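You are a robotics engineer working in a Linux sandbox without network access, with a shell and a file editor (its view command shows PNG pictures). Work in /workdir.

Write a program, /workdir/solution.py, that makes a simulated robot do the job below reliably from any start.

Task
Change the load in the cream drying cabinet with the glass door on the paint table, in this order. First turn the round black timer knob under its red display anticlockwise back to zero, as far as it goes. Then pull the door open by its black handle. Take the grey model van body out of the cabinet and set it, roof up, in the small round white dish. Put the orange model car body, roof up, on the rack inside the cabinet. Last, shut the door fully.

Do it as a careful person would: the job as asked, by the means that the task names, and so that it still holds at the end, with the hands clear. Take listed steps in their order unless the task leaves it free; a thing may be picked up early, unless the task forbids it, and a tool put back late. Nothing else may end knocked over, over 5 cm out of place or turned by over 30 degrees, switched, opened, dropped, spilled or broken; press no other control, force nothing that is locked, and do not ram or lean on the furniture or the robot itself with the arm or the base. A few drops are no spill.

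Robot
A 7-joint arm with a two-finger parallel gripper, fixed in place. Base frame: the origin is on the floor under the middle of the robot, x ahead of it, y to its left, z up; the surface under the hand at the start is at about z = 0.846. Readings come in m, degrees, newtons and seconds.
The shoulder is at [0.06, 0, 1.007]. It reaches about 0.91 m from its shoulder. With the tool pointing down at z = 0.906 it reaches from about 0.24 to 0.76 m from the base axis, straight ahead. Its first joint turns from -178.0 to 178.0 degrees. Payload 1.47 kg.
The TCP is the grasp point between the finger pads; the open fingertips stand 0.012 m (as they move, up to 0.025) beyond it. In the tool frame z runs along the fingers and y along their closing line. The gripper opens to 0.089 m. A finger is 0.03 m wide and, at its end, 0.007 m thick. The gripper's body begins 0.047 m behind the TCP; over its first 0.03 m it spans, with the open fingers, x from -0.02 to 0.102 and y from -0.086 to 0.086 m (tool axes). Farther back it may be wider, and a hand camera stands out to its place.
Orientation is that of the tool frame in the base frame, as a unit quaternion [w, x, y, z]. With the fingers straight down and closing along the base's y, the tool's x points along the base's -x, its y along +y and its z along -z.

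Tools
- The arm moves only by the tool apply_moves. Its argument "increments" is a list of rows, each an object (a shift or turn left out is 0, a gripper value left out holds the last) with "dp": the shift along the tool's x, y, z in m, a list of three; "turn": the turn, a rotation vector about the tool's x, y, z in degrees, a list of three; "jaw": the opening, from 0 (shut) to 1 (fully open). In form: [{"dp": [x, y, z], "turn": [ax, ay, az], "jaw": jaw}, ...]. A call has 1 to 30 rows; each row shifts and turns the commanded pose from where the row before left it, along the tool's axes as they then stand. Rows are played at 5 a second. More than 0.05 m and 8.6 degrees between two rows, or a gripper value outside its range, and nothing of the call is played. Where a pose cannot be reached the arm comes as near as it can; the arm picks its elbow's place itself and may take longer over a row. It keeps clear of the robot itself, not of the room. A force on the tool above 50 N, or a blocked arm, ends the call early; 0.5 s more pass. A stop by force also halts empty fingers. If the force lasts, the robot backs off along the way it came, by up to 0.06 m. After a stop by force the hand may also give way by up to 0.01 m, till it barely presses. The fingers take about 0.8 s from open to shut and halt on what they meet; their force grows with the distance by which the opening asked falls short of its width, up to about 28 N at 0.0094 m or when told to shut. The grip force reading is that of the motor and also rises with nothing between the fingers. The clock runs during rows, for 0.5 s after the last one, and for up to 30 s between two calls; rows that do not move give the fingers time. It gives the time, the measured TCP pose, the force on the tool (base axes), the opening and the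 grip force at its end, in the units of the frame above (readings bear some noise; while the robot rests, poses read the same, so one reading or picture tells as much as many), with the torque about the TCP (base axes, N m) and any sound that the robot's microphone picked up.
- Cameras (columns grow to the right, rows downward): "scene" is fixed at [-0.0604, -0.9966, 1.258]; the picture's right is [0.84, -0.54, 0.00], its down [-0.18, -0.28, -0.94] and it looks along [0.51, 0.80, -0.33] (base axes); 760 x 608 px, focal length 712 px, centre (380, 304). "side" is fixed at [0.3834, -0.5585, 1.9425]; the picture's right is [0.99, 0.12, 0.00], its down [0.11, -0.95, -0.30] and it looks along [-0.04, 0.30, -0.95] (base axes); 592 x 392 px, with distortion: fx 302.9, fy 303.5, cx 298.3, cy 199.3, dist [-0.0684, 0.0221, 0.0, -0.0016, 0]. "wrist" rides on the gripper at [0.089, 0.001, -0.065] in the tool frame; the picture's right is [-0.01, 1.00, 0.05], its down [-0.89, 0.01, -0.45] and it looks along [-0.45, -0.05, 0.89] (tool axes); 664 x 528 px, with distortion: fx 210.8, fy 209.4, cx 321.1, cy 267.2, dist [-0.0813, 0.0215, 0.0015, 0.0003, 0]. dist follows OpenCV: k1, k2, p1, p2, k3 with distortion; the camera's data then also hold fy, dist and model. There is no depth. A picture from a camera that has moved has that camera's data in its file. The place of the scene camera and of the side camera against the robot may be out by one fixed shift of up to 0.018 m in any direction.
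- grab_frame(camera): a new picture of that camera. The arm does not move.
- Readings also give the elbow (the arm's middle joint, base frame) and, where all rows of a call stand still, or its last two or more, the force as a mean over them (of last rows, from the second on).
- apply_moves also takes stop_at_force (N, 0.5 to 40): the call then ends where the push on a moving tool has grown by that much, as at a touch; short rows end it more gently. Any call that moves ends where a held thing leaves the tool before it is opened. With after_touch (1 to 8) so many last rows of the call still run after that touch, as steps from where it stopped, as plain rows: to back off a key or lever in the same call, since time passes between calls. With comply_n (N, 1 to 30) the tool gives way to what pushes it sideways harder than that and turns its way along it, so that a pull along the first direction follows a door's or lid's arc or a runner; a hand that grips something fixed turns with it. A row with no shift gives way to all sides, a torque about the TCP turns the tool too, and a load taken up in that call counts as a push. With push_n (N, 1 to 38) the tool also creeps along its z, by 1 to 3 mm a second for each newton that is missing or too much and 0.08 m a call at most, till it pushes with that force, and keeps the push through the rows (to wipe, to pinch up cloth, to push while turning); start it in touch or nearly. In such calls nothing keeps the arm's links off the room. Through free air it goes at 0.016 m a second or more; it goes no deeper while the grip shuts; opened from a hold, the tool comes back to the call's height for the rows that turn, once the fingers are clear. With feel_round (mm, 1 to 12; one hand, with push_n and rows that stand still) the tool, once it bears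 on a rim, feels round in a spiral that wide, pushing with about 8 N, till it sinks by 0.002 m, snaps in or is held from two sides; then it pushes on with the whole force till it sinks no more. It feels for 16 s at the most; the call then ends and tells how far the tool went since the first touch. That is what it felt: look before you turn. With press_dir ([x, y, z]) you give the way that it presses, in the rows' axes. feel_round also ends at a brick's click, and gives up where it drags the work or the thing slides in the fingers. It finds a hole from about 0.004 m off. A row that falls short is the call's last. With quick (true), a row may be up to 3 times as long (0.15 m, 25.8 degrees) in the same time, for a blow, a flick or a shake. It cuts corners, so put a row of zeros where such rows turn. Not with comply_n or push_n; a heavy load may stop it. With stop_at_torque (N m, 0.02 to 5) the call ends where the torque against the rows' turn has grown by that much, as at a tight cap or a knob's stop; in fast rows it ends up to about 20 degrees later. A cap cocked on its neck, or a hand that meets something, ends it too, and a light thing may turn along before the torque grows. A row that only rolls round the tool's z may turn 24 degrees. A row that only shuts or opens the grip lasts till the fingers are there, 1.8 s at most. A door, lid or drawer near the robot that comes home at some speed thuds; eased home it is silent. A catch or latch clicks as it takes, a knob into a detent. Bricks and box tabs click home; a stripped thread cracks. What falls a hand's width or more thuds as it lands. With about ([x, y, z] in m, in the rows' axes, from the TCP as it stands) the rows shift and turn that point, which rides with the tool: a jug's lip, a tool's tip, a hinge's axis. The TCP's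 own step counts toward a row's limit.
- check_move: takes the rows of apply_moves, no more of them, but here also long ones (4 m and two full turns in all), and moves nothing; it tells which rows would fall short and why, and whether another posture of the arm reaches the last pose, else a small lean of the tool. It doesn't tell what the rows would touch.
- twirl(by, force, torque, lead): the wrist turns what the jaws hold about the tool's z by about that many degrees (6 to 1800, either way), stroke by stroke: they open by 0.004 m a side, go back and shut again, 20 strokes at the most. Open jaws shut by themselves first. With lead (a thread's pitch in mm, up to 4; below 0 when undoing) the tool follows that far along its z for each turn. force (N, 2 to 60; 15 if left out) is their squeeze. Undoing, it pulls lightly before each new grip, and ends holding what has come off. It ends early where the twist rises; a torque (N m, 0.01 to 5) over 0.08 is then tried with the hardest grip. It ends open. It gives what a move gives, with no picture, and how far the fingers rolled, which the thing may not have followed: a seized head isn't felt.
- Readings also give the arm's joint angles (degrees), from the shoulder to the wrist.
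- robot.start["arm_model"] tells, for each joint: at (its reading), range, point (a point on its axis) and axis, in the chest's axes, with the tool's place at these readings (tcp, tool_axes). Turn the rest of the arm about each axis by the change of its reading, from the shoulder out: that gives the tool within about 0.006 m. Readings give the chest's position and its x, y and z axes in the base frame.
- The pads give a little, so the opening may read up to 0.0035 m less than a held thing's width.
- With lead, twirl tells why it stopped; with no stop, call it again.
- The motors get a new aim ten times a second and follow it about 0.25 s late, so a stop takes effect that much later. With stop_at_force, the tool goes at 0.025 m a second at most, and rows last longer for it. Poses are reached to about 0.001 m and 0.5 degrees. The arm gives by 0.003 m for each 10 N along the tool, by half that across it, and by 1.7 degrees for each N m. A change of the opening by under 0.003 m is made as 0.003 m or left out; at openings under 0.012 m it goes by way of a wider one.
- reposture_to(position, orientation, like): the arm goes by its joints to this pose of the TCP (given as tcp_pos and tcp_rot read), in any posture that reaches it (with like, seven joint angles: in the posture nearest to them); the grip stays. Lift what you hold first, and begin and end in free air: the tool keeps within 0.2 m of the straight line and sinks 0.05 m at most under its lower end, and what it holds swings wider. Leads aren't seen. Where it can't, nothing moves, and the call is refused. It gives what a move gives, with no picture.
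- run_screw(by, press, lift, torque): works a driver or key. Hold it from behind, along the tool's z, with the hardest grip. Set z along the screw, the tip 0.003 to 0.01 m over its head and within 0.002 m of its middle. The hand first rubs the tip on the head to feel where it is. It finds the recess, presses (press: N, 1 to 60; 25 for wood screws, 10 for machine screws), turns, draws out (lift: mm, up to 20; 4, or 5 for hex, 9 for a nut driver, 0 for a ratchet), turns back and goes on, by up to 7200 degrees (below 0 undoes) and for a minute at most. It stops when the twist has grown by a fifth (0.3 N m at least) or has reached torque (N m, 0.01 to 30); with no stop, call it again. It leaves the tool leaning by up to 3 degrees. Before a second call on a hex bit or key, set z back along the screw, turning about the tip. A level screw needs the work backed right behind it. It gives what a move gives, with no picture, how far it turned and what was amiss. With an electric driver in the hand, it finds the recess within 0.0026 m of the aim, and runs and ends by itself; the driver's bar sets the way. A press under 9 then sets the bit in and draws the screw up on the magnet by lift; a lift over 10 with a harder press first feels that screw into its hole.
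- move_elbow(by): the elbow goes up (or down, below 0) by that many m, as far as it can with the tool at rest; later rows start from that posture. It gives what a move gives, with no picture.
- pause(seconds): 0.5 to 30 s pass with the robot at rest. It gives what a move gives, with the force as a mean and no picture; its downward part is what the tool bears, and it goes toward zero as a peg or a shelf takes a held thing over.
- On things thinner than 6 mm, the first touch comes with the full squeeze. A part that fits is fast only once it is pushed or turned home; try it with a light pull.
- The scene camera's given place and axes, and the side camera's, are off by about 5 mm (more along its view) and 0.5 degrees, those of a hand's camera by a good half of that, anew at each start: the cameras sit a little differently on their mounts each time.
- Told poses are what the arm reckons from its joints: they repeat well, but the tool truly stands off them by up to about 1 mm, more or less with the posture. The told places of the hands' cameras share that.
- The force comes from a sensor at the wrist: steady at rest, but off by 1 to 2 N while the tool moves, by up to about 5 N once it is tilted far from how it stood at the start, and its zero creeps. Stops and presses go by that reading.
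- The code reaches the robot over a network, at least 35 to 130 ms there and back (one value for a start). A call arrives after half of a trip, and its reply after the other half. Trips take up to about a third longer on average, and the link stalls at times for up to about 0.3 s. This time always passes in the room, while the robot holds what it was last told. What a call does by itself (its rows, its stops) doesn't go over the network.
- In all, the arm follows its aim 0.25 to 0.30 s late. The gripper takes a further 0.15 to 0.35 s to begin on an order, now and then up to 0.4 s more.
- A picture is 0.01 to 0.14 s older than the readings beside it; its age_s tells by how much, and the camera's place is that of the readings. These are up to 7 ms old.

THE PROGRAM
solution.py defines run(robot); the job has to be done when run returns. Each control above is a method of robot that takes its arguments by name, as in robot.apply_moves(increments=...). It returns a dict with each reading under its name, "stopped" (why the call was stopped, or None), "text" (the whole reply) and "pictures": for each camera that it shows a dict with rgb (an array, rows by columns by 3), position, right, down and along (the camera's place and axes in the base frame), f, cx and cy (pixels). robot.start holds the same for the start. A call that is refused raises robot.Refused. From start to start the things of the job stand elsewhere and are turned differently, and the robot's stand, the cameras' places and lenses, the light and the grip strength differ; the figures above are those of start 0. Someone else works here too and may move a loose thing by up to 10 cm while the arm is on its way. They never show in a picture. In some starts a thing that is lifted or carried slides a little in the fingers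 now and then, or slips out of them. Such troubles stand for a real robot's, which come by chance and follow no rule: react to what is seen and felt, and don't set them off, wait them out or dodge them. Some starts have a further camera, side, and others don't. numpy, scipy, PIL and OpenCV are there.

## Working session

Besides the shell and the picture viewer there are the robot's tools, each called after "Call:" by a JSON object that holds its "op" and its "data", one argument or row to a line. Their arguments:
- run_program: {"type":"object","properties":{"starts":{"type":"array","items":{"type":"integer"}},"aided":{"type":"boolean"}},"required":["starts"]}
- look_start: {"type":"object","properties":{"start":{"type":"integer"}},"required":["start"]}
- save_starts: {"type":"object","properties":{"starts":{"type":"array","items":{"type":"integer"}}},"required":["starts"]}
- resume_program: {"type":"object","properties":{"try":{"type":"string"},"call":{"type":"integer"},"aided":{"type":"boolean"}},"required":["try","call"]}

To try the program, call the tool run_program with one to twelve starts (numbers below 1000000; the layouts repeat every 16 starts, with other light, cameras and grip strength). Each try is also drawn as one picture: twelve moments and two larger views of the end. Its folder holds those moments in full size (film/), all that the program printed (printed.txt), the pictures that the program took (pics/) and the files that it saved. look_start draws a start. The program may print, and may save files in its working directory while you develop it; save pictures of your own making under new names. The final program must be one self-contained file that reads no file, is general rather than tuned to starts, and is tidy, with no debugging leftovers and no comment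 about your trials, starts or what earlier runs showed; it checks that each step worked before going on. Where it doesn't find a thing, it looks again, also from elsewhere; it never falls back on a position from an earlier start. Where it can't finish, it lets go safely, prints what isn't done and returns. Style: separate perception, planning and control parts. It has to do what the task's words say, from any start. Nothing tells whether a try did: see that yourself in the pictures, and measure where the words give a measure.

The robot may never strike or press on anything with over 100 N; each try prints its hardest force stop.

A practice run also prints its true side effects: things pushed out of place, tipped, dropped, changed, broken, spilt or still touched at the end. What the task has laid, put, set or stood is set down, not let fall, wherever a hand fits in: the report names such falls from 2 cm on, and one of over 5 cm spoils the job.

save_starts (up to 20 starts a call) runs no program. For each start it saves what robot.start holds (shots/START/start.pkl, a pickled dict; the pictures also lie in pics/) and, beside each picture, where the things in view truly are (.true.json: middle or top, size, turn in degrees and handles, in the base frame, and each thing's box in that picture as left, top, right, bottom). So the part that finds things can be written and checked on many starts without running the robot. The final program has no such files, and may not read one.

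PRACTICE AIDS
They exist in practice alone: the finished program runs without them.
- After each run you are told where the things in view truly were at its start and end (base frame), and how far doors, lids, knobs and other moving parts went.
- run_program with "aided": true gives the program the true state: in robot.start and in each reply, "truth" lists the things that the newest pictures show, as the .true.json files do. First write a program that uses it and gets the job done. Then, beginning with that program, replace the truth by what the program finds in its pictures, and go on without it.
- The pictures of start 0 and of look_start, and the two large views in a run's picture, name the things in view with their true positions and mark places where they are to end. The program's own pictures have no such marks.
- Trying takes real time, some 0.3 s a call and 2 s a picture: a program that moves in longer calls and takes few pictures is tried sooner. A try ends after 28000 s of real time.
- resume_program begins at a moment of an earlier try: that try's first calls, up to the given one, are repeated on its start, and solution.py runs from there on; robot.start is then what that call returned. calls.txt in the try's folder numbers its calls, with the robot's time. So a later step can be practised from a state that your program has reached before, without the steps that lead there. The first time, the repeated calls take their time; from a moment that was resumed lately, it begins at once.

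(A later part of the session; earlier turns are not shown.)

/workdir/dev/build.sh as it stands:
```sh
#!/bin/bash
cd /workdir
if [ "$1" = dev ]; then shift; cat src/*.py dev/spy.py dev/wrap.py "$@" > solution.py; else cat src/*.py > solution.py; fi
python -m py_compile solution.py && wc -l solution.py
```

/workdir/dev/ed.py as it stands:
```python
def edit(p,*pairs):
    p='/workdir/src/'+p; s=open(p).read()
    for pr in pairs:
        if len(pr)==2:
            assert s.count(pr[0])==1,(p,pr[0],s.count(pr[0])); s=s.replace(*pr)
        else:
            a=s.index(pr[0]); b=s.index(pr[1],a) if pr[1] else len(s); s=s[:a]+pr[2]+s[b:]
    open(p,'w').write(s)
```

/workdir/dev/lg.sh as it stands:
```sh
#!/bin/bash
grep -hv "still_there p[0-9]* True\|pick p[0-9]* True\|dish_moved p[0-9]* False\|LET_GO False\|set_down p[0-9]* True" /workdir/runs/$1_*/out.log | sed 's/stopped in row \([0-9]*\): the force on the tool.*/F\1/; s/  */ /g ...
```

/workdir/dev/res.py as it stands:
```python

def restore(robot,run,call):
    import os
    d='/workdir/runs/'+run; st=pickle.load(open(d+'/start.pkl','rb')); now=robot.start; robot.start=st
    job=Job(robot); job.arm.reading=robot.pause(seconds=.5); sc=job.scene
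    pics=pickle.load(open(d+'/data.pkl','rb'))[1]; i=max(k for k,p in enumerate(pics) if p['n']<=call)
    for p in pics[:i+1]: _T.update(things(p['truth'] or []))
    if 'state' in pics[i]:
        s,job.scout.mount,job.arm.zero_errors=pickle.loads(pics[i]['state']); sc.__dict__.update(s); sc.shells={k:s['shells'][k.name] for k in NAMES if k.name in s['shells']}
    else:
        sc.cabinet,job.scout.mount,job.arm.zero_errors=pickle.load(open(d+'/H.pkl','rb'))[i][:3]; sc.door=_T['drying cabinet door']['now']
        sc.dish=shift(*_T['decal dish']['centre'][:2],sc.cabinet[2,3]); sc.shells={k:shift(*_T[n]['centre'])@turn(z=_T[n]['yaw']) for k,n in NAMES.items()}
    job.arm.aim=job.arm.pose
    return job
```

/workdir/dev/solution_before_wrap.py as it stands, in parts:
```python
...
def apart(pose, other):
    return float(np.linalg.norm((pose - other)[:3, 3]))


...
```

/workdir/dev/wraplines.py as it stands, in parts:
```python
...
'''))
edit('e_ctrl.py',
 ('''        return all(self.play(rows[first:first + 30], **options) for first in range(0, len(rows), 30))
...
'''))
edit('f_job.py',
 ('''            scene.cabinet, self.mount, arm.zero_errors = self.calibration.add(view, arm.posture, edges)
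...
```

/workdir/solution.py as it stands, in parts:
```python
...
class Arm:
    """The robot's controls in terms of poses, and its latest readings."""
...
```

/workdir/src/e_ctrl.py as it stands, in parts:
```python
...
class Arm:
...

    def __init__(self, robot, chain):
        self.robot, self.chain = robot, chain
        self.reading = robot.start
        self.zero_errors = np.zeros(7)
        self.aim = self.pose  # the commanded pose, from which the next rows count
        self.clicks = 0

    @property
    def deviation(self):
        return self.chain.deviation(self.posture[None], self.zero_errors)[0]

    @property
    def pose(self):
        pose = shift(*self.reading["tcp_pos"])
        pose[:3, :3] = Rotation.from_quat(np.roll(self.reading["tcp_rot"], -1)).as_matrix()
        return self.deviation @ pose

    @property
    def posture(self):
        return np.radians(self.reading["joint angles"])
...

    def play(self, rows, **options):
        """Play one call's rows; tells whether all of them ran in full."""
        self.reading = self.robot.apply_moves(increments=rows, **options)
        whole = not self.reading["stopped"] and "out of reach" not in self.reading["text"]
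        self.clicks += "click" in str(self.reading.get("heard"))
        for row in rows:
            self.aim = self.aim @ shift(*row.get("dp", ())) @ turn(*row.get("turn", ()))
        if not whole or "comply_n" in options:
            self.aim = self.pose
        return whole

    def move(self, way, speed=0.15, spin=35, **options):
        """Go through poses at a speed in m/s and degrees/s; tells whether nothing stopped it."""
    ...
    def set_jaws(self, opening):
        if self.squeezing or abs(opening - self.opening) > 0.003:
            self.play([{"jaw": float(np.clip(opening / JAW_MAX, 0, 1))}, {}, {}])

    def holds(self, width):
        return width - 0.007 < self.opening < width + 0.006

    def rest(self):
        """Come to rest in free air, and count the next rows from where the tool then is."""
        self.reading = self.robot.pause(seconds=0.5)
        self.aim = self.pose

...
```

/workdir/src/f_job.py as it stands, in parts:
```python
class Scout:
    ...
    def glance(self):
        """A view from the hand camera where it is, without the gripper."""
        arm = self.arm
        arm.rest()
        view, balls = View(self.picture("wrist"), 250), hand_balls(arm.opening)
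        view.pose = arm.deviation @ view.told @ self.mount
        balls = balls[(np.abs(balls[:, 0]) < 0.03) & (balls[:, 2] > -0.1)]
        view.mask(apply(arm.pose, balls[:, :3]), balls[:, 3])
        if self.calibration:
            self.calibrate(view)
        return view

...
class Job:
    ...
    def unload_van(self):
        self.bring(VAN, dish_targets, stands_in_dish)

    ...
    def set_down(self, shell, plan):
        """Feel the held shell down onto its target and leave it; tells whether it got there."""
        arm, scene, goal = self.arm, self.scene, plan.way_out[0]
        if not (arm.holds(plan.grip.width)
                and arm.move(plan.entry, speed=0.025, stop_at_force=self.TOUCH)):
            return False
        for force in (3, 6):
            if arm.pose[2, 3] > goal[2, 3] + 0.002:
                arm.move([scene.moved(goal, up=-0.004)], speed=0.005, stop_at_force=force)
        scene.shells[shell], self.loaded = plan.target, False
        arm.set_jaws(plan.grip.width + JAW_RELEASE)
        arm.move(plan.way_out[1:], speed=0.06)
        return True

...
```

```bash
cd /workdir && python - <<'EOF'
import sys; sys.path.insert(0,'dev')
from ed import edit
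edit('e_ctrl.py',('''    def play(self, rows, **options):''','''    @property
    def shut(self):
        return self.opening < 0.005

    def play(self, rows, **options):'''))
edit('f_job.py',
('''        if not (arm.holds(plan.grip.width)
                and arm.move(plan.entry, speed=0.025, stop_at_force=self.TOUCH)):
''','''        if arm.shut or not arm.move(plan.entry, speed=0.025, stop_at_force=self.TOUCH):
'''),
('''            arm.rest()
            self.loaded = arm.holds(plan.grip.width)
''','''            arm.rest()
            self.loaded = not arm.shut
'''))
EOF
cat > dev/r8.py <<'EOF'
def _run(robot):
    job=restore(robot,'036_start412',60); sc=job.scene; a=job.arm
    moved=job.scout.dish_moved; left=[3]
    def dm():
        r=moved()
        if left[0] and a.opening<.05 and apart(a.pose,sc.dish)<.1:
            left[0]-=1; a.move([sc.moved(a.aim,up=-.01*left[0])],speed=.02); print('DROP'); a.set_jaws(.05); a.move([sc.moved(a.aim,up=.01*left[0])]); a.set_jaws(0)
        return r
    job.scout.dish_moved=dm
    job.unload_van(); print('left',left)
EOF
dev/build.sh dev dev/res.py dev/r8.py
```

```text
2127 solution.py
```

Call:
{"op": "resume_program", "data": {
  "try": "036_start412",
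  "call": 60,
  "aided": true
}}

```text
start 412: the program ran to its end; ended at 393 s after 136 calls; force stops 0; side effects: none; picture: runs/037_start412/film.png
truly, at the start (base frame, m): drying cabinet timer middle [0.631, -0.153, 0.973], turned to 60.0 degrees (shut 0.0, open 100.0); drying cabinet door middle [0.615, 0.017, 0.978], turned to 12.5 degrees (shut 0.0, open 110.0); primed van body shell middle [0.69, -0.022, 0.941], turned -4.0 degrees; decal dish middle [0.528, -0.359, 0.869], turned -146.0 degrees; wagon body shell middle [0.332, -0.206, 0.863], turned -172.0 degrees; measuring jug middle [0.501, -0.587, 0.926], turned -98.0 degrees; ultrasonic start button middle [0.62, -0.443, 0.898], slid to -0.0 (shut 0.0, open 0.002)
truly, at the end (base frame, m): drying cabinet timer middle [0.631, -0.153, 0.973], turned to 0.0 degrees (shut 0.0, open 100.0); drying cabinet door middle [0.519, 0.15, 0.978], turned to 92.1 degrees (shut 0.0, open 110.0); primed van body shell middle [0.528, -0.36, 0.871], turned 36.0 degrees; decal dish middle [0.528, -0.359, 0.869], turned -146.0 degrees; wagon body shell middle [0.332, -0.206, 0.863], turned -172.0 degrees; ultrasonic start button middle [0.62, -0.443, 0.898], slid to -0.0 (shut 0.0, open 0.002); drying cabinet start button middle [0.636, -0.171, 0.903], slid to -0.0 (shut 0.0, open 0.002); ultrasonic bath middle [0.712, -0.395, 0.926], turned -94.0 degrees; measuring jug middle [0.501, -0.587, 0.926], turned -98.0 degrees; drying cabinet middle [0.759, -0.038, 0.971], turned -94.0 degrees; ultrasonic bath cord middle [0.864, -0.473, 0.937]; ultrasonic bath plug middle [0.892, -0.479, 1.094], turned -94.0 degrees; drying cabinet cord middle [0.896, -0.175, 0.973]
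truly, parts that move: drying cabinet timer turns from 0 (shut) to 100 (open) degrees: 60 at the start, -0 to 60 on the way, 0 at the end; drying cabinet door turns from 0 (shut) to 110 (open) degrees: 12.5 at the start, 12.5 to 92.1 on the way, 92.1 at the end; ultrasonic start button slides from 0 (shut) to 2 (open) mm: -0 at the start, -0 to -0 on the way, -0 at the end; drying cabinet start button slides from 0 (shut) to 2 (open) mm: -0 at the start, -0 to -0 on the way, -0 at the end; tank relief valve slides from 0 (shut) to 8 (open) mm: -0 at the start, -0 to -0 on the way, -0 at the end; compressor switch turns from -12 (shut) to 12 (open) degrees: -12 at the start, -12 to -12 on the way, -12 at the end; compressor fan turns from 0 (shut) to 360 (open) degrees: 0 at the start, 0 to 0 on the way, 0 at the end
cpu 39 pics 26 MB 363
```

```bash
cd /workdir && dev/lg.sh 037 | cut -c1-220; dev/build.sh
```

```text
 r0.87 2;locate_shell p1 van [0.039 0.135 0.088] yaw 0 roll 0 up 1.00 ERR [-0.8 -0.6 1.1] -0 tilt 0
PICK #13 van pitch 41 w 0.03 cost 0.34 to [-0.096 -0.213 0.017]
DROP
set_down p4 False
The van has slipped out of the fingers; looking for it.
 r0.93 2;locate_shell p6 van [-0.1 -0.205 0.018] yaw 3 roll 0 up 1.00 ERR [ 0.3 -0.6 1.1] -0 tilt 0
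PICK #39 van pitch 52 w 0.03 cost 0.00 to [-0.097 -0.214 0.018]
still_there p8 False [ 0.3 -0.6 1.1] -0 tilt 0
pick p8 False
 r0.96 2;locate_shell p10 van [-0.1 -0.205 0.018] yaw 4 roll 0 up 1.00 ERR [ 0.3 -0.6 1.1] 0 tilt 0
PICK #55 van pitch 52 w 0.03 cost 0.00 to [-0.097 -0.213 0.018]
DROP
set_down p11 False
The van has slipped out of the fingers; looking for it.
 r0.88 2;locate_shell p13 van [-0.097 -0.211 0.018] yaw -22 roll 0 up 1.00 ERR [-0.1 -0.5 1.1] -1 tilt 0
PICK #77 van pitch 52 w 0.03 cost 0.00 to [-0.097 -0.213 0.018]
still_there p15 False [-0.1 -0.5 1.1] -1 tilt 0
pick p15 False
 r0.88 2;locate_shell p17 van [-0.097 -0.211 0.018] yaw -22 roll 0 up 1.00 ERR [-0.1 -0.5 1.1] -1 tilt 0
PICK #92 van pitch 52 w 0.03 cost 0.00 to [-0.097 -0.213 0.018]
DROP
set_down p18 False
The van has slipped out of the fingers; looking for it.
 r0.9 2;locate_shell p20 van [-0.103 -0.211 0.018] yaw 16 roll 0 up 1.00 ERR [-0. -0.8 1.1] -0 tilt 0
PICK #113 van pitch 65 w 0.03 cost 0.00 to [-0.097 -0.213 0.018]
 #124 F16; r0.9 2;locate_shell p25 van [-0.097 -0.214 0.018] yaw 41 roll 0 up 1.00 ERR [-0.5 -0. 1.1] 0 tilt 0
left [0]
2020 solution.py
```

```bash
cd /workdir && cp solution.py dev/solution_final_038.py && grep -c -E "pickle|Spy|open\(" solution.py; grep -n "print(" solution.py
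```

```text
0
1942:                print(f"The {shell.name} has slipped out of the fingers; looking for it.")
2015:            print(f"Stopped: {trouble}. Not done: {', '.join(name for name, _ in steps[number:])}.")
```

Call:
{"op": "run_program", "data": {
  "starts": [500,501,502,503,504,505,506,507]
}}

```text
start 500: the program ran to its end; ended at 356 s after 169 calls; force stops 0; side effects: none; picture: runs/038_start500/film.png
truly, at the start (base frame, m): drying cabinet timer middle [0.628, -0.17, 0.974], turned to 60.0 degrees (shut 0.0, open 100.0); drying cabinet door middle [0.646, -0.004, 0.979], turned to 0.0 degrees (shut 0.0, open 110.0); primed van body shell middle [0.692, -0.041, 0.942], turned -7.0 degrees; decal dish middle [0.432, -0.387, 0.87], turned -111.0 degrees; wagon body shell middle [0.361, -0.07, 0.864], turned -172.0 degrees; drying cabinet rack top [0.745, -0.017, 0.928], turned -97.0 degrees; bare race car body shell middle [0.446, 0.359, 0.862], turned 13.0 degrees; drying cabinet start button middle [0.633, -0.187, 0.904], slid to -0.0 (shut 0.0, open 0.002)
truly, at the end (base frame, m): drying cabinet timer middle [0.628, -0.17, 0.974], turned to 0.1 degrees (shut 0.0, open 100.0); drying cabinet door middle [0.646, -0.004, 0.979], turned to 0.0 degrees (shut 0.0, open 110.0); primed van body shell middle [0.431, -0.389, 0.872], turned -46.0 degrees; decal dish middle [0.432, -0.387, 0.87], turned -111.0 degrees; wagon body shell middle [0.744, -0.028, 0.938], turned -7.0 degrees; drying cabinet rack top [0.745, -0.017, 0.928], turned -97.0 degrees; drying cabinet middle [0.761, -0.059, 0.972], turned -97.0 degrees; drying cabinet start button middle [0.633, -0.187, 0.904], slid to -0.0 (shut 0.0, open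 0.002); paint jar middle [0.888, -0.127, 1.301], turned -106.0 degrees; paint jar cap middle [0.888, -0.127, 1.325], turned -106.0 degrees; paint jar middle [0.876, -0.23, 1.301], turned -73.0 degrees; paint jar middle [0.893, -0.179, 1.301], turned -107.0 degrees; drying cabinet plug middle [0.911, -0.207, 1.155], turned -97.0 degrees; paint jar middle [0.905, -0.077, 1.301], turned -82.0 degrees; paint jar cap middle [0.876, -0.23, 1.325], turned -73.0 degrees; paint jar cap middle [0.893, -0.179, 1.325], turned -107.0 degrees
truly, parts that move: drying cabinet timer turns from 0 (shut) to 100 (open) degrees: 60 at the start, 0.1 to 60 on the way, 0.1 at the end; drying cabinet door turns from 0 (shut) to 110 (open) degrees: 0 at the start, 0 to 91.5 on the way, 0 at the end; drying cabinet start button slides from 0 (shut) to 2 (open) mm: -0 at the start, -0 to -0 on the way, -0 at the end; tank relief valve slides from 0 (shut) to 8 (open) mm: -0 at the start, -0 to -0 on the way, -0 at the end; ultrasonic start button slides from 0 (shut) to 2 (open) mm: -0 at the start, -0 to -0 on the way, -0 at the end; airbrush trigger slides from 0 (shut) to 4 (open) mm: -0 at the start, -0 to -0 on the way, -0 at the end; compressor switch turns from -12 (shut) to 12 (open) degrees: -12 at the start, -12 to -12 on the way, -12 at the end; compressor fan turns from 0 (shut) to 360 (open) degrees: 0 at the start, 0 to 0 on the way, 0 at the end

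start 501: the program ran to its end; ended at 372 s after 172 calls; force stops 0; side effects: none; picture: runs/038_start501/film.png
truly, at the start (base frame, m): drying cabinet timer middle [0.393, -0.57, 0.965], turned to 60.0 degrees (shut 0.0, open 100.0); drying cabinet door middle [0.501, -0.438, 0.97], turned to 11.9 degrees (shut 0.0, open 110.0); primed van body shell middle [0.526, -0.517, 0.933], turned -48.0 degrees; decal dish middle [0.087, -0.637, 0.86], turned -7.0 degrees; wagon body shell middle [0.231, -0.361, 0.854], turned 117.0 degrees; drying cabinet rack top [0.582, -0.535, 0.919], turned -138.0 degrees
truly, at the end (base frame, m): drying cabinet timer middle [0.393, -0.57, 0.965], turned to 0.0 degrees (shut 0.0, open 100.0); drying cabinet door middle [0.517, -0.459, 0.97], turned to 0.0 degrees (shut 0.0, open 110.0); primed van body shell middle [0.085, -0.637, 0.863], turned -68.0 degrees; decal dish middle [0.087, -0.637, 0.86], turned -7.0 degrees; wagon body shell middle [0.56, -0.526, 0.928], turned -47.0 degrees; drying cabinet rack top [0.582, -0.535, 0.919], turned -138.0 degrees; drying cabinet middle [0.565, -0.576, 0.962], turned -138.0 degrees; drying cabinet start button middle [0.384, -0.586, 0.895], slid to -0.0 (shut 0.0, open 0.002); paint jar middle [0.617, -0.715, 1.292], turned -150.0 degrees; paint jar middle [0.581, -0.752, 1.292], turned -129.0 degrees; paint jar middle [0.536, -0.78, 1.292], turned -168.0 degrees; paint jar middle [0.658, -0.683, 1.292], turned -120.0 degrees; paint jar cap middle [0.617, -0.715, 1.315], turned -150.0 degrees; drying cabinet plug middle [0.578, -0.787, 1.145], turned -138.0 degrees; paint jar middle [0.691, -0.642, 1.292], turned -147.0 degrees; paint jar cap middle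 [0.581, -0.752, 1.315], turned -129.0 degrees
truly, parts that move: drying cabinet timer turns from 0 (shut) to 100 (open) degrees: 60 at the start, -0 to 60 on the way, 0 at the end; drying cabinet door turns from 0 (shut) to 110 (open) degrees: 11.9 at the start, -0 to 91.9 on the way, 0 at the end; drying cabinet start button slides from 0 (shut) to 2 (open) mm: -0 at the start, -0 to -0 on the way, -0 at the end; tank relief valve slides from 0 (shut) to 8 (open) mm: -0 at the start, -0 to -0 on the way, -0 at the end; compressor switch turns from -12 (shut) to 12 (open) degrees: -12 at the start, -12 to -12 on the way, -12 at the end; ultrasonic start button slides from 0 (shut) to 2 (open) mm: -0 at the start, -0 to -0 on the way, -0 at the end; airbrush trigger slides from 0 (shut) to 4 (open) mm: -0 at the start, -0 to -0 on the way, -0 at the end; kettle lid turns from 0 (shut) to 82 (open) degrees: -0 at the start, -0 to -0 on the way, -0 at the end

start 502: the program ran to its end; ended at 339 s after 173 calls; force stops 0; side effects: none; picture: runs/038_start502/film.png
truly, at the start (base frame, m): drying cabinet timer middle [0.395, -0.547, 0.965], turned to 60.0 degrees (shut 0.0, open 100.0); drying cabinet door middle [0.49, -0.405, 0.97], turned to 11.5 degrees (shut 0.0, open 110.0); primed van body shell middle [0.523, -0.481, 0.932], turned -43.0 degrees; decal dish middle [0.227, -0.564, 0.86], turned -35.0 degrees; wagon body shell middle [0.103, -0.451, 0.854], turned 5.0 degrees; drying cabinet rack top [0.58, -0.493, 0.919], turned -133.0 degrees
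truly, at the end (base frame, m): drying cabinet timer middle [0.395, -0.547, 0.965], turned to 0.0 degrees (shut 0.0, open 100.0); drying cabinet door middle [0.508, -0.424, 0.97], turned to 0.0 degrees (shut 0.0, open 110.0); primed van body shell middle [0.227, -0.565, 0.862], turned -82.0 degrees; decal dish middle [0.227, -0.564, 0.86], turned -35.0 degrees; wagon body shell middle [0.574, -0.5, 0.928], turned 137.0 degrees; drying cabinet rack top [0.58, -0.493, 0.919], turned -133.0 degrees; drying cabinet middle [0.567, -0.536, 0.962], turned -133.0 degrees; drying cabinet start button middle [0.388, -0.563, 0.895], slid to -0.0 (shut 0.0, open 0.002); paint jar middle [0.592, -0.704, 1.292], turned -158.0 degrees; paint jar middle [0.63, -0.667, 1.292], turned -128.0 degrees; paint jar cap middle [0.592, -0.704, 1.315], turned -158.0 degrees; paint jar cap middle [0.63, -0.667, 1.315], turned -128.0 degrees; paint jar middle [0.557, -0.744, 1.292], turned -145.0 degrees; paint jar middle [0.67, -0.636, 1.292], turned -85.0 degrees; drying cabinet plug middle [0.6, -0.745, 1.145], turned -133.0 degrees; paint jar cap middle [0.557, -0.744, 1.315], turned -145.0 degrees
truly, parts that move: drying cabinet timer turns from 0 (shut) to 100 (open) degrees: 60 at the start, 0 to 60 on the way, 0 at the end; drying cabinet door turns from 0 (shut) to 110 (open) degrees: 11.5 at the start, -0 to 92.2 on the way, 0 at the end; drying cabinet start button slides from 0 (shut) to 2 (open) mm: -0 at the start, -0 to -0 on the way, -0 at the end; tank relief valve slides from 0 (shut) to 8 (open) mm: -0 at the start, -0 to -0 on the way, -0 at the end; compressor switch turns from -12 (shut) to 12 (open) degrees: -12 at the start, -12 to -12 on the way, -12 at the end; ultrasonic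 start button slides from 0 (shut) to 2 (open) mm: -0 at the start, -0 to -0 on the way, -0 at the end; airbrush trigger slides from 0 (shut) to 4 (open) mm: -0 at the start, -0 to -0 on the way, -0 at the end; compressor fan turns from 0 (shut) to 360 (open) degrees: 0 at the start, 0 to 0 on the way, 0 at the end

start 503: the program ran to its end; ended at 367 s after 167 calls; force stops 0; side effects: none; picture: runs/038_start503/film.png
truly, at the start (base frame, m): drying cabinet timer middle [0.66, -0.19, 0.976], turned to 60.0 degrees (shut 0.0, open 100.0); drying cabinet door middle [0.664, -0.023, 0.981], turned to 0.0 degrees (shut 0.0, open 110.0); primed van body shell middle [0.713, -0.057, 0.943], turned -2.0 degrees; decal dish middle [0.507, -0.389, 0.871], turned -34.0 degrees; wagon body shell middle [0.485, -0.138, 0.865], turned 82.0 degrees; bare race car body shell middle [0.435, 0.323, 0.863], turned 18.0 degrees; bare coupe body shell middle [0.418, 0.403, 0.864], turned 8.0 degrees; airbrush trigger middle [0.482, 0.533, 0.956], slid to -0.0 (shut 0.0, open 0.004); airbrush middle [0.482, 0.535, 0.901], turned 178.0 degrees; tank relief valve middle [0.718, 0.298, 0.928], slid to -0.0 (shut 0.0, open 0.008); compressor switch middle [0.744, 0.408, 1.027], turned to -12.0 degrees (shut -12.0, open 12.0); air hose middle [0.642, 0.468, 0.868]
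truly, at the end (base frame, m): drying cabinet timer middle [0.66, -0.19, 0.976], turned to 0.0 degrees (shut 0.0, open 100.0); drying cabinet door middle [0.664, -0.023, 0.981], turned to 0.0 degrees (shut 0.0, open 110.0); primed van body shell middle [0.507, -0.389, 0.873], turned -42.0 degrees; decal dish middle [0.507, -0.389, 0.871], turned -34.0 degrees; wagon body shell middle [0.754, -0.038, 0.939], turned -2.0 degrees; drying cabinet rack top [0.764, -0.028, 0.93], turned -92.0 degrees; drying cabinet middle [0.783, -0.069, 0.973], turned -92.0 degrees; drying cabinet start button middle [0.665, -0.207, 0.906], slid to -0.0 (shut 0.0, open 0.002); paint jar middle [0.913, -0.124, 1.303], turned -95.0 degrees; paint jar middle [0.912, -0.178, 1.303], turned -113.0 degrees; paint jar cap middle [0.913, -0.124, 1.326], turned -95.0 degrees; paint jar cap middle [0.912, -0.178, 1.326], turned -113.0 degrees; paint jar middle [0.925, -0.074, 1.303], turned -95.0 degrees; paint jar middle [0.913, -0.23, 1.303], turned -96.0 degrees; drying cabinet plug middle [0.944, -0.204, 1.156], turned -92.0 degrees; paint jar cap middle [0.925, -0.074, 1.326], turned -95.0 degrees
truly, parts that move: drying cabinet timer turns from 0 (shut) to 100 (open) degrees: 60 at the start, -0 to 60 on the way, 0 at the end; drying cabinet door turns from 0 (shut) to 110 (open) degrees: 0 at the start, 0 to 92.1 on the way, 0 at the end; airbrush trigger slides from 0 (shut) to 4 (open) mm: -0 at the start, -0 to -0 on the way, -0 at the end; tank relief valve slides from 0 (shut) to 8 (open) mm: -0 at the start, -0 to -0 on the way, -0 at the end; compressor switch turns from -12 (shut) to 12 (open) degrees: -12 at the start, -12 to -12 on the way, -12 at the end; drying cabinet start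 button slides from 0 (shut) to 2 (open) mm: -0 at the start, -0 to -0 on the way, -0 at the end; ultrasonic start button slides from 0 (shut) to 2 (open) mm: -0 at the start, -0 to -0 on the way, -0 at the end; compressor fan turns from 0 (shut) to 360 (open) degrees: 0 at the start, 0 to 0 on the way, 0 at the end

start 504: the program ran to its end; ended at 348 s after 169 calls; force stops 0; side effects: none; picture: runs/038_start504/film.png
truly, at the start (base frame, m): drying cabinet timer middle [0.469, 0.4, 0.964], turned to 60.0 degrees (shut 0.0, open 100.0); drying cabinet door middle [0.346, 0.513, 0.969], turned to 0.0 degrees (shut 0.0, open 110.0); primed van body shell middle [0.403, 0.528, 0.932], turned 47.0 degrees; decal dish middle [0.598, 0.169, 0.859], turned -129.0 degrees; wagon body shell middle [0.394, 0.136, 0.854], turned -52.0 degrees; bare race car body shell middle [-0.065, 0.568, 0.851], turned 67.0 degrees; tank relief valve middle [0.139, 0.765, 0.916], slid to -0.0 (shut 0.0, open 0.008); compressor switch middle [0.074, 0.856, 1.016], turned to -12.0 degrees (shut -12.0, open 12.0); bare coupe body shell middle [-0.137, 0.608, 0.853], turned 57.0 degrees; drying cabinet middle [0.459, 0.572, 0.962], turned -43.0 degrees; compressor middle [0.135, 0.885, 0.968], turned -43.0 degrees
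truly, at the end (base frame, m): drying cabinet timer middle [0.469, 0.4, 0.964], turned to 0.0 degrees (shut 0.0, open 100.0); drying cabinet door middle [0.346, 0.513, 0.969], turned to 0.0 degrees (shut 0.0, open 110.0); primed van body shell middle [0.599, 0.17, 0.862], turned 27.0 degrees; decal dish middle [0.598, 0.17, 0.859], turned -129.0 degrees; wagon body shell middle [0.422, 0.578, 0.928], turned 48.0 degrees; drying cabinet rack top [0.416, 0.585, 0.918], turned -43.0 degrees; drying cabinet middle [0.459, 0.572, 0.962], turned -43.0 degrees; drying cabinet start button middle [0.486, 0.393, 0.894], slid to -0.0 (shut 0.0, open 0.002); paint jar middle [0.593, 0.637, 1.291], turned -68.0 degrees; paint jar middle [0.629, 0.601, 1.291], turned -38.0 degrees; drying cabinet plug middle [0.667, 0.605, 1.144], turned -43.0 degrees; paint jar middle [0.512, 0.704, 1.291], turned -29.0 degrees; paint jar middle [0.562, 0.682, 1.291], turned -24.0 degrees; paint jar middle [0.671, 0.572, 1.291], turned -25.0 degrees; paint jar middle [0.709, 0.536, 1.291], turned -8.0 degrees; paint jar middle [0.479, 0.747, 1.291], turned -76.0 degrees
truly, parts that move: drying cabinet timer turns from 0 (shut) to 100 (open) degrees: 60 at the start, 0 to 60 on the way, 0 at the end; drying cabinet door turns from 0 (shut) to 110 (open) degrees: 0 at the start, 0 to 92.2 on the way, 0 at the end; tank relief valve slides from 0 (shut) to 8 (open) mm: -0 at the start, -0 to -0 on the way, -0 at the end; compressor switch turns from -12 (shut) to 12 (open) degrees: -12 at the start, -12 to -12 on the way, -12 at the end; drying cabinet start button slides from 0 (shut) to 2 (open) mm: -0 at the start, -0 to -0 on the way, -0 at the end; ultrasonic start button slides from 0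 (shut) to 2 (open) mm: -0 at the start, -0 to -0 on the way, -0 at the end; airbrush trigger slides from 0 (shut) to 4 (open) mm: -0 at the start, -0 to -0 on the way, -0 at the end

start 505: the program ran to its end; ended at 388 s after 190 calls; force stops 0; side effects: none; picture: runs/038_start505/film.png
truly, at the start (base frame, m): drying cabinet timer middle [0.66, -0.132, 0.967], turned to 60.0 degrees (shut 0.0, open 100.0); drying cabinet door middle [0.659, 0.035, 0.972], turned to 0.0 degrees (shut 0.0, open 110.0); primed van body shell middle [0.709, 0.003, 0.935], turned 0.0 degrees; decal dish middle [0.532, -0.373, 0.863], turned 151.0 degrees; wagon body shell middle [0.394, -0.014, 0.857], turned 39.0 degrees
truly, at the end (base frame, m): drying cabinet timer middle [0.66, -0.132, 0.967], turned to 0.0 degrees (shut 0.0, open 100.0); drying cabinet door middle [0.659, 0.034, 0.972], turned to 0.0 degrees (shut 0.0, open 110.0); primed van body shell middle [0.533, -0.373, 0.865], turned -19.0 degrees; decal dish middle [0.532, -0.373, 0.863], turned 151.0 degrees; wagon body shell middle [0.759, 0.023, 0.931], turned 0.0 degrees; drying cabinet rack top [0.758, 0.033, 0.921], turned -90.0 degrees; drying cabinet middle [0.779, -0.007, 0.965], turned -90.0 degrees; drying cabinet start button middle [0.666, -0.149, 0.897], slid to -0.0 (shut 0.0, open 0.002); paint jar middle [0.92, -0.061, 1.294], turned -86.0 degrees; paint jar middle [0.917, -0.008, 1.294], turned -89.0 degrees; paint jar middle [0.924, -0.112, 1.294], turned -50.0 degrees; paint jar cap middle [0.92, -0.061, 1.318], turned -86.0 degrees; drying cabinet plug middle [0.945, -0.137, 1.148], turned -90.0 degrees; paint jar cap middle [0.917, -0.008, 1.318], turned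 -89.0 degrees; paint jar middle [0.921, -0.164, 1.294], turned -75.0 degrees; paint jar cap middle [0.924, -0.112, 1.318], turned -50.0 degrees
truly, parts that move: drying cabinet timer turns from 0 (shut) to 100 (open) degrees: 60 at the start, -0 to 60 on the way, 0 at the end; drying cabinet door turns from 0 (shut) to 110 (open) degrees: 0 at the start, 0 to 91.9 on the way, 0 at the end; drying cabinet start button slides from 0 (shut) to 2 (open) mm: -0 at the start, -0 to -0 on the way, -0 at the end; tank relief valve slides from 0 (shut) to 8 (open) mm: -0 at the start, -0 to -0 on the way, -0 at the end; ultrasonic start button slides from 0 (shut) to 2 (open) mm: -0 at the start, -0 to -0 on the way, -0 at the end; compressor switch turns from -12 (shut) to 12 (open) degrees: -12 at the start, -12 to -12 on the way, -12 at the end; airbrush trigger slides from 0 (shut) to 4 (open) mm: -0 at the start, -0 to -0 on the way, -0 at the end; compressor fan turns from 0 (shut) to 360 (open) degrees: 0 at the start, 0 to 0 on the way, 0 at the end

start 506: the program ran to its end; ended at 424 s after 202 calls; force stops 0; side effects: none; picture: runs/038_start506/film.png
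truly, at the start (base frame, m): drying cabinet timer middle [0.644, -0.094, 0.962], turned to 60.0 degrees (shut 0.0, open 100.0); drying cabinet door middle [0.627, 0.072, 0.967], turned to 0.0 degrees (shut 0.0, open 110.0); primed van body shell middle [0.679, 0.045, 0.93], turned 6.0 degrees; decal dish middle [0.515, -0.393, 0.857], turned -9.0 degrees; wagon body shell middle [0.425, 0.007, 0.851], turned 132.0 degrees; drying cabinet rack top [0.726, 0.08, 0.916], turned -84.0 degrees; drying cabinet start button middle [0.652, -0.11, 0.892], slid to -0.0 (shut 0.0, open 0.002); drying cabinet middle [0.75, 0.042, 0.959], turned -84.0 degrees
truly, at the end (base frame, m): drying cabinet timer middle [0.644, -0.094, 0.962], turned to 0.0 degrees (shut 0.0, open 100.0); drying cabinet door middle [0.627, 0.072, 0.967], turned to 0.0 degrees (shut 0.0, open 110.0); primed van body shell middle [0.516, -0.393, 0.86], turned -35.0 degrees; decal dish middle [0.515, -0.393, 0.857], turned -9.0 degrees; wagon body shell middle [0.726, 0.069, 0.925], turned -176.0 degrees; drying cabinet rack top [0.726, 0.08, 0.916], turned -84.0 degrees; drying cabinet middle [0.75, 0.042, 0.959], turned -84.0 degrees; drying cabinet start button middle [0.652, -0.11, 0.892], slid to -0.0 (shut 0.0, open 0.002); paint jar middle [0.885, 0.054, 1.289], turned -92.0 degrees; paint jar middle [0.902, -0.049, 1.289], turned -96.0 degrees; paint jar middle [0.903, 0.005, 1.289], turned -68.0 degrees; paint jar cap middle [0.885, 0.054, 1.312], turned -92.0 degrees; paint jar middle [0.903, -0.101, 1.289], turned -92.0 degrees; drying cabinet plug middle [0.928, -0.071, 1.142], turned -84.0 degrees; paint jar cap middle [0.902, -0.049, 1.312], turned -96.0 degrees; paint jar cap middle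 [0.903, 0.005, 1.312], turned -68.0 degrees
truly, parts that move: drying cabinet timer turns from 0 (shut) to 100 (open) degrees: 60 at the start, -0 to 60 on the way, 0 at the end; drying cabinet door turns from 0 (shut) to 110 (open) degrees: 0 at the start, 0 to 92 on the way, 0 at the end; drying cabinet start button slides from 0 (shut) to 2 (open) mm: -0 at the start, -0 to -0 on the way, -0 at the end; tank relief valve slides from 0 (shut) to 8 (open) mm: -0 at the start, -0 to -0 on the way, -0 at the end; ultrasonic start button slides from 0 (shut) to 2 (open) mm: -0 at the start, -0 to -0 on the way, -0 at the end; compressor switch turns from -12 (shut) to 12 (open) degrees: -12 at the start, -12 to -12 on the way, -12 at the end; compressor fan turns from 0 (shut) to 360 (open) degrees: 0 at the start, 0 to 0 on the way, 0 at the end
The car has slipped out of the fingers; looking for it.

start 507: the program ran to its end; ended at 352 s after 169 calls; force stops 0; side effects: none; picture: runs/038_start507/film.png
truly, at the start (base frame, m): drying cabinet timer middle [0.569, 0.347, 0.966], turned to 60.0 degrees (shut 0.0, open 100.0); drying cabinet door middle [0.458, 0.472, 0.971], turned to 0.0 degrees (shut 0.0, open 110.0); primed van body shell middle [0.517, 0.481, 0.933], turned 41.0 degrees; decal dish middle [0.574, 0.131, 0.861], turned -30.0 degrees; wagon body shell middle [0.338, 0.314, 0.855], turned 137.0 degrees; drying cabinet start button middle [0.585, 0.338, 0.896], slid to -0.0 (shut 0.0, open 0.002); drying cabinet middle [0.576, 0.519, 0.963], turned -49.0 degrees; ultrasonic start button middle [0.769, 0.137, 0.891], slid to -0.0 (shut 0.0, open 0.002)
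truly, at the end (base frame, m): drying cabinet timer middle [0.569, 0.347, 0.966], turned to 0.0 degrees (shut 0.0, open 100.0); drying cabinet door middle [0.458, 0.472, 0.971], turned to 0.0 degrees (shut 0.0, open 110.0); primed van body shell middle [0.575, 0.13, 0.863], turned -19.0 degrees; decal dish middle [0.574, 0.131, 0.861], turned -30.0 degrees; wagon body shell middle [0.541, 0.53, 0.929], turned 42.0 degrees; drying cabinet rack top [0.534, 0.536, 0.92], turned -49.0 degrees; drying cabinet middle [0.576, 0.519, 0.963], turned -49.0 degrees; drying cabinet start button middle [0.585, 0.338, 0.896], slid to -0.0 (shut 0.0, open 0.002); paint jar middle [0.717, 0.573, 1.293], turned -46.0 degrees; paint jar middle [0.68, 0.61, 1.293], turned -48.0 degrees; paint jar cap middle [0.717, 0.573, 1.316], turned -46.0 degrees; paint jar middle [0.783, 0.493, 1.293], turned -57.0 degrees; drying cabinet plug middle [0.786, 0.532, 1.146], turned -49.0 degrees; paint jar cap middle [0.68, 0.61, 1.316], turned -48.0 degrees; paint jar middle [0.758, 0.537, 1.293], turned -47.0 degrees; paint jar cap middle [0.783, 0.493, 1.316], turned -57.0 degrees
truly, parts that move: drying cabinet timer turns from 0 (shut) to 100 (open) degrees: 60 at the start, -0 to 60 on the way, 0 at the end; drying cabinet door turns from 0 (shut) to 110 (open) degrees: 0 at the start, 0 to 91.9 on the way, 0 at the end; drying cabinet start button slides from 0 (shut) to 2 (open) mm: -0 at the start, -0 to -0 on the way, -0 at the end; ultrasonic start button slides from 0 (shut) to 2 (open) mm: -0 at the start, -0 to -0 on the way, -0 at the end; tank relief valve slides from 0 (shut) to 8 (open) mm: -0 at the start, -0 to -0 on the way, -0 at the end; airbrush trigger slides from 0 (shut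) to 4 (open) mm: -0 at the start, -0 to -0 on the way, -0 at the end; compressor switch turns from -12 (shut) to 12 (open) degrees: -12 at the start, -12 to -12 on the way, -12 at the end; compressor fan turns from 0 (shut) to 360 (open) degrees: 0 at the start, 0 to 0 on the way, 0 at the end
```

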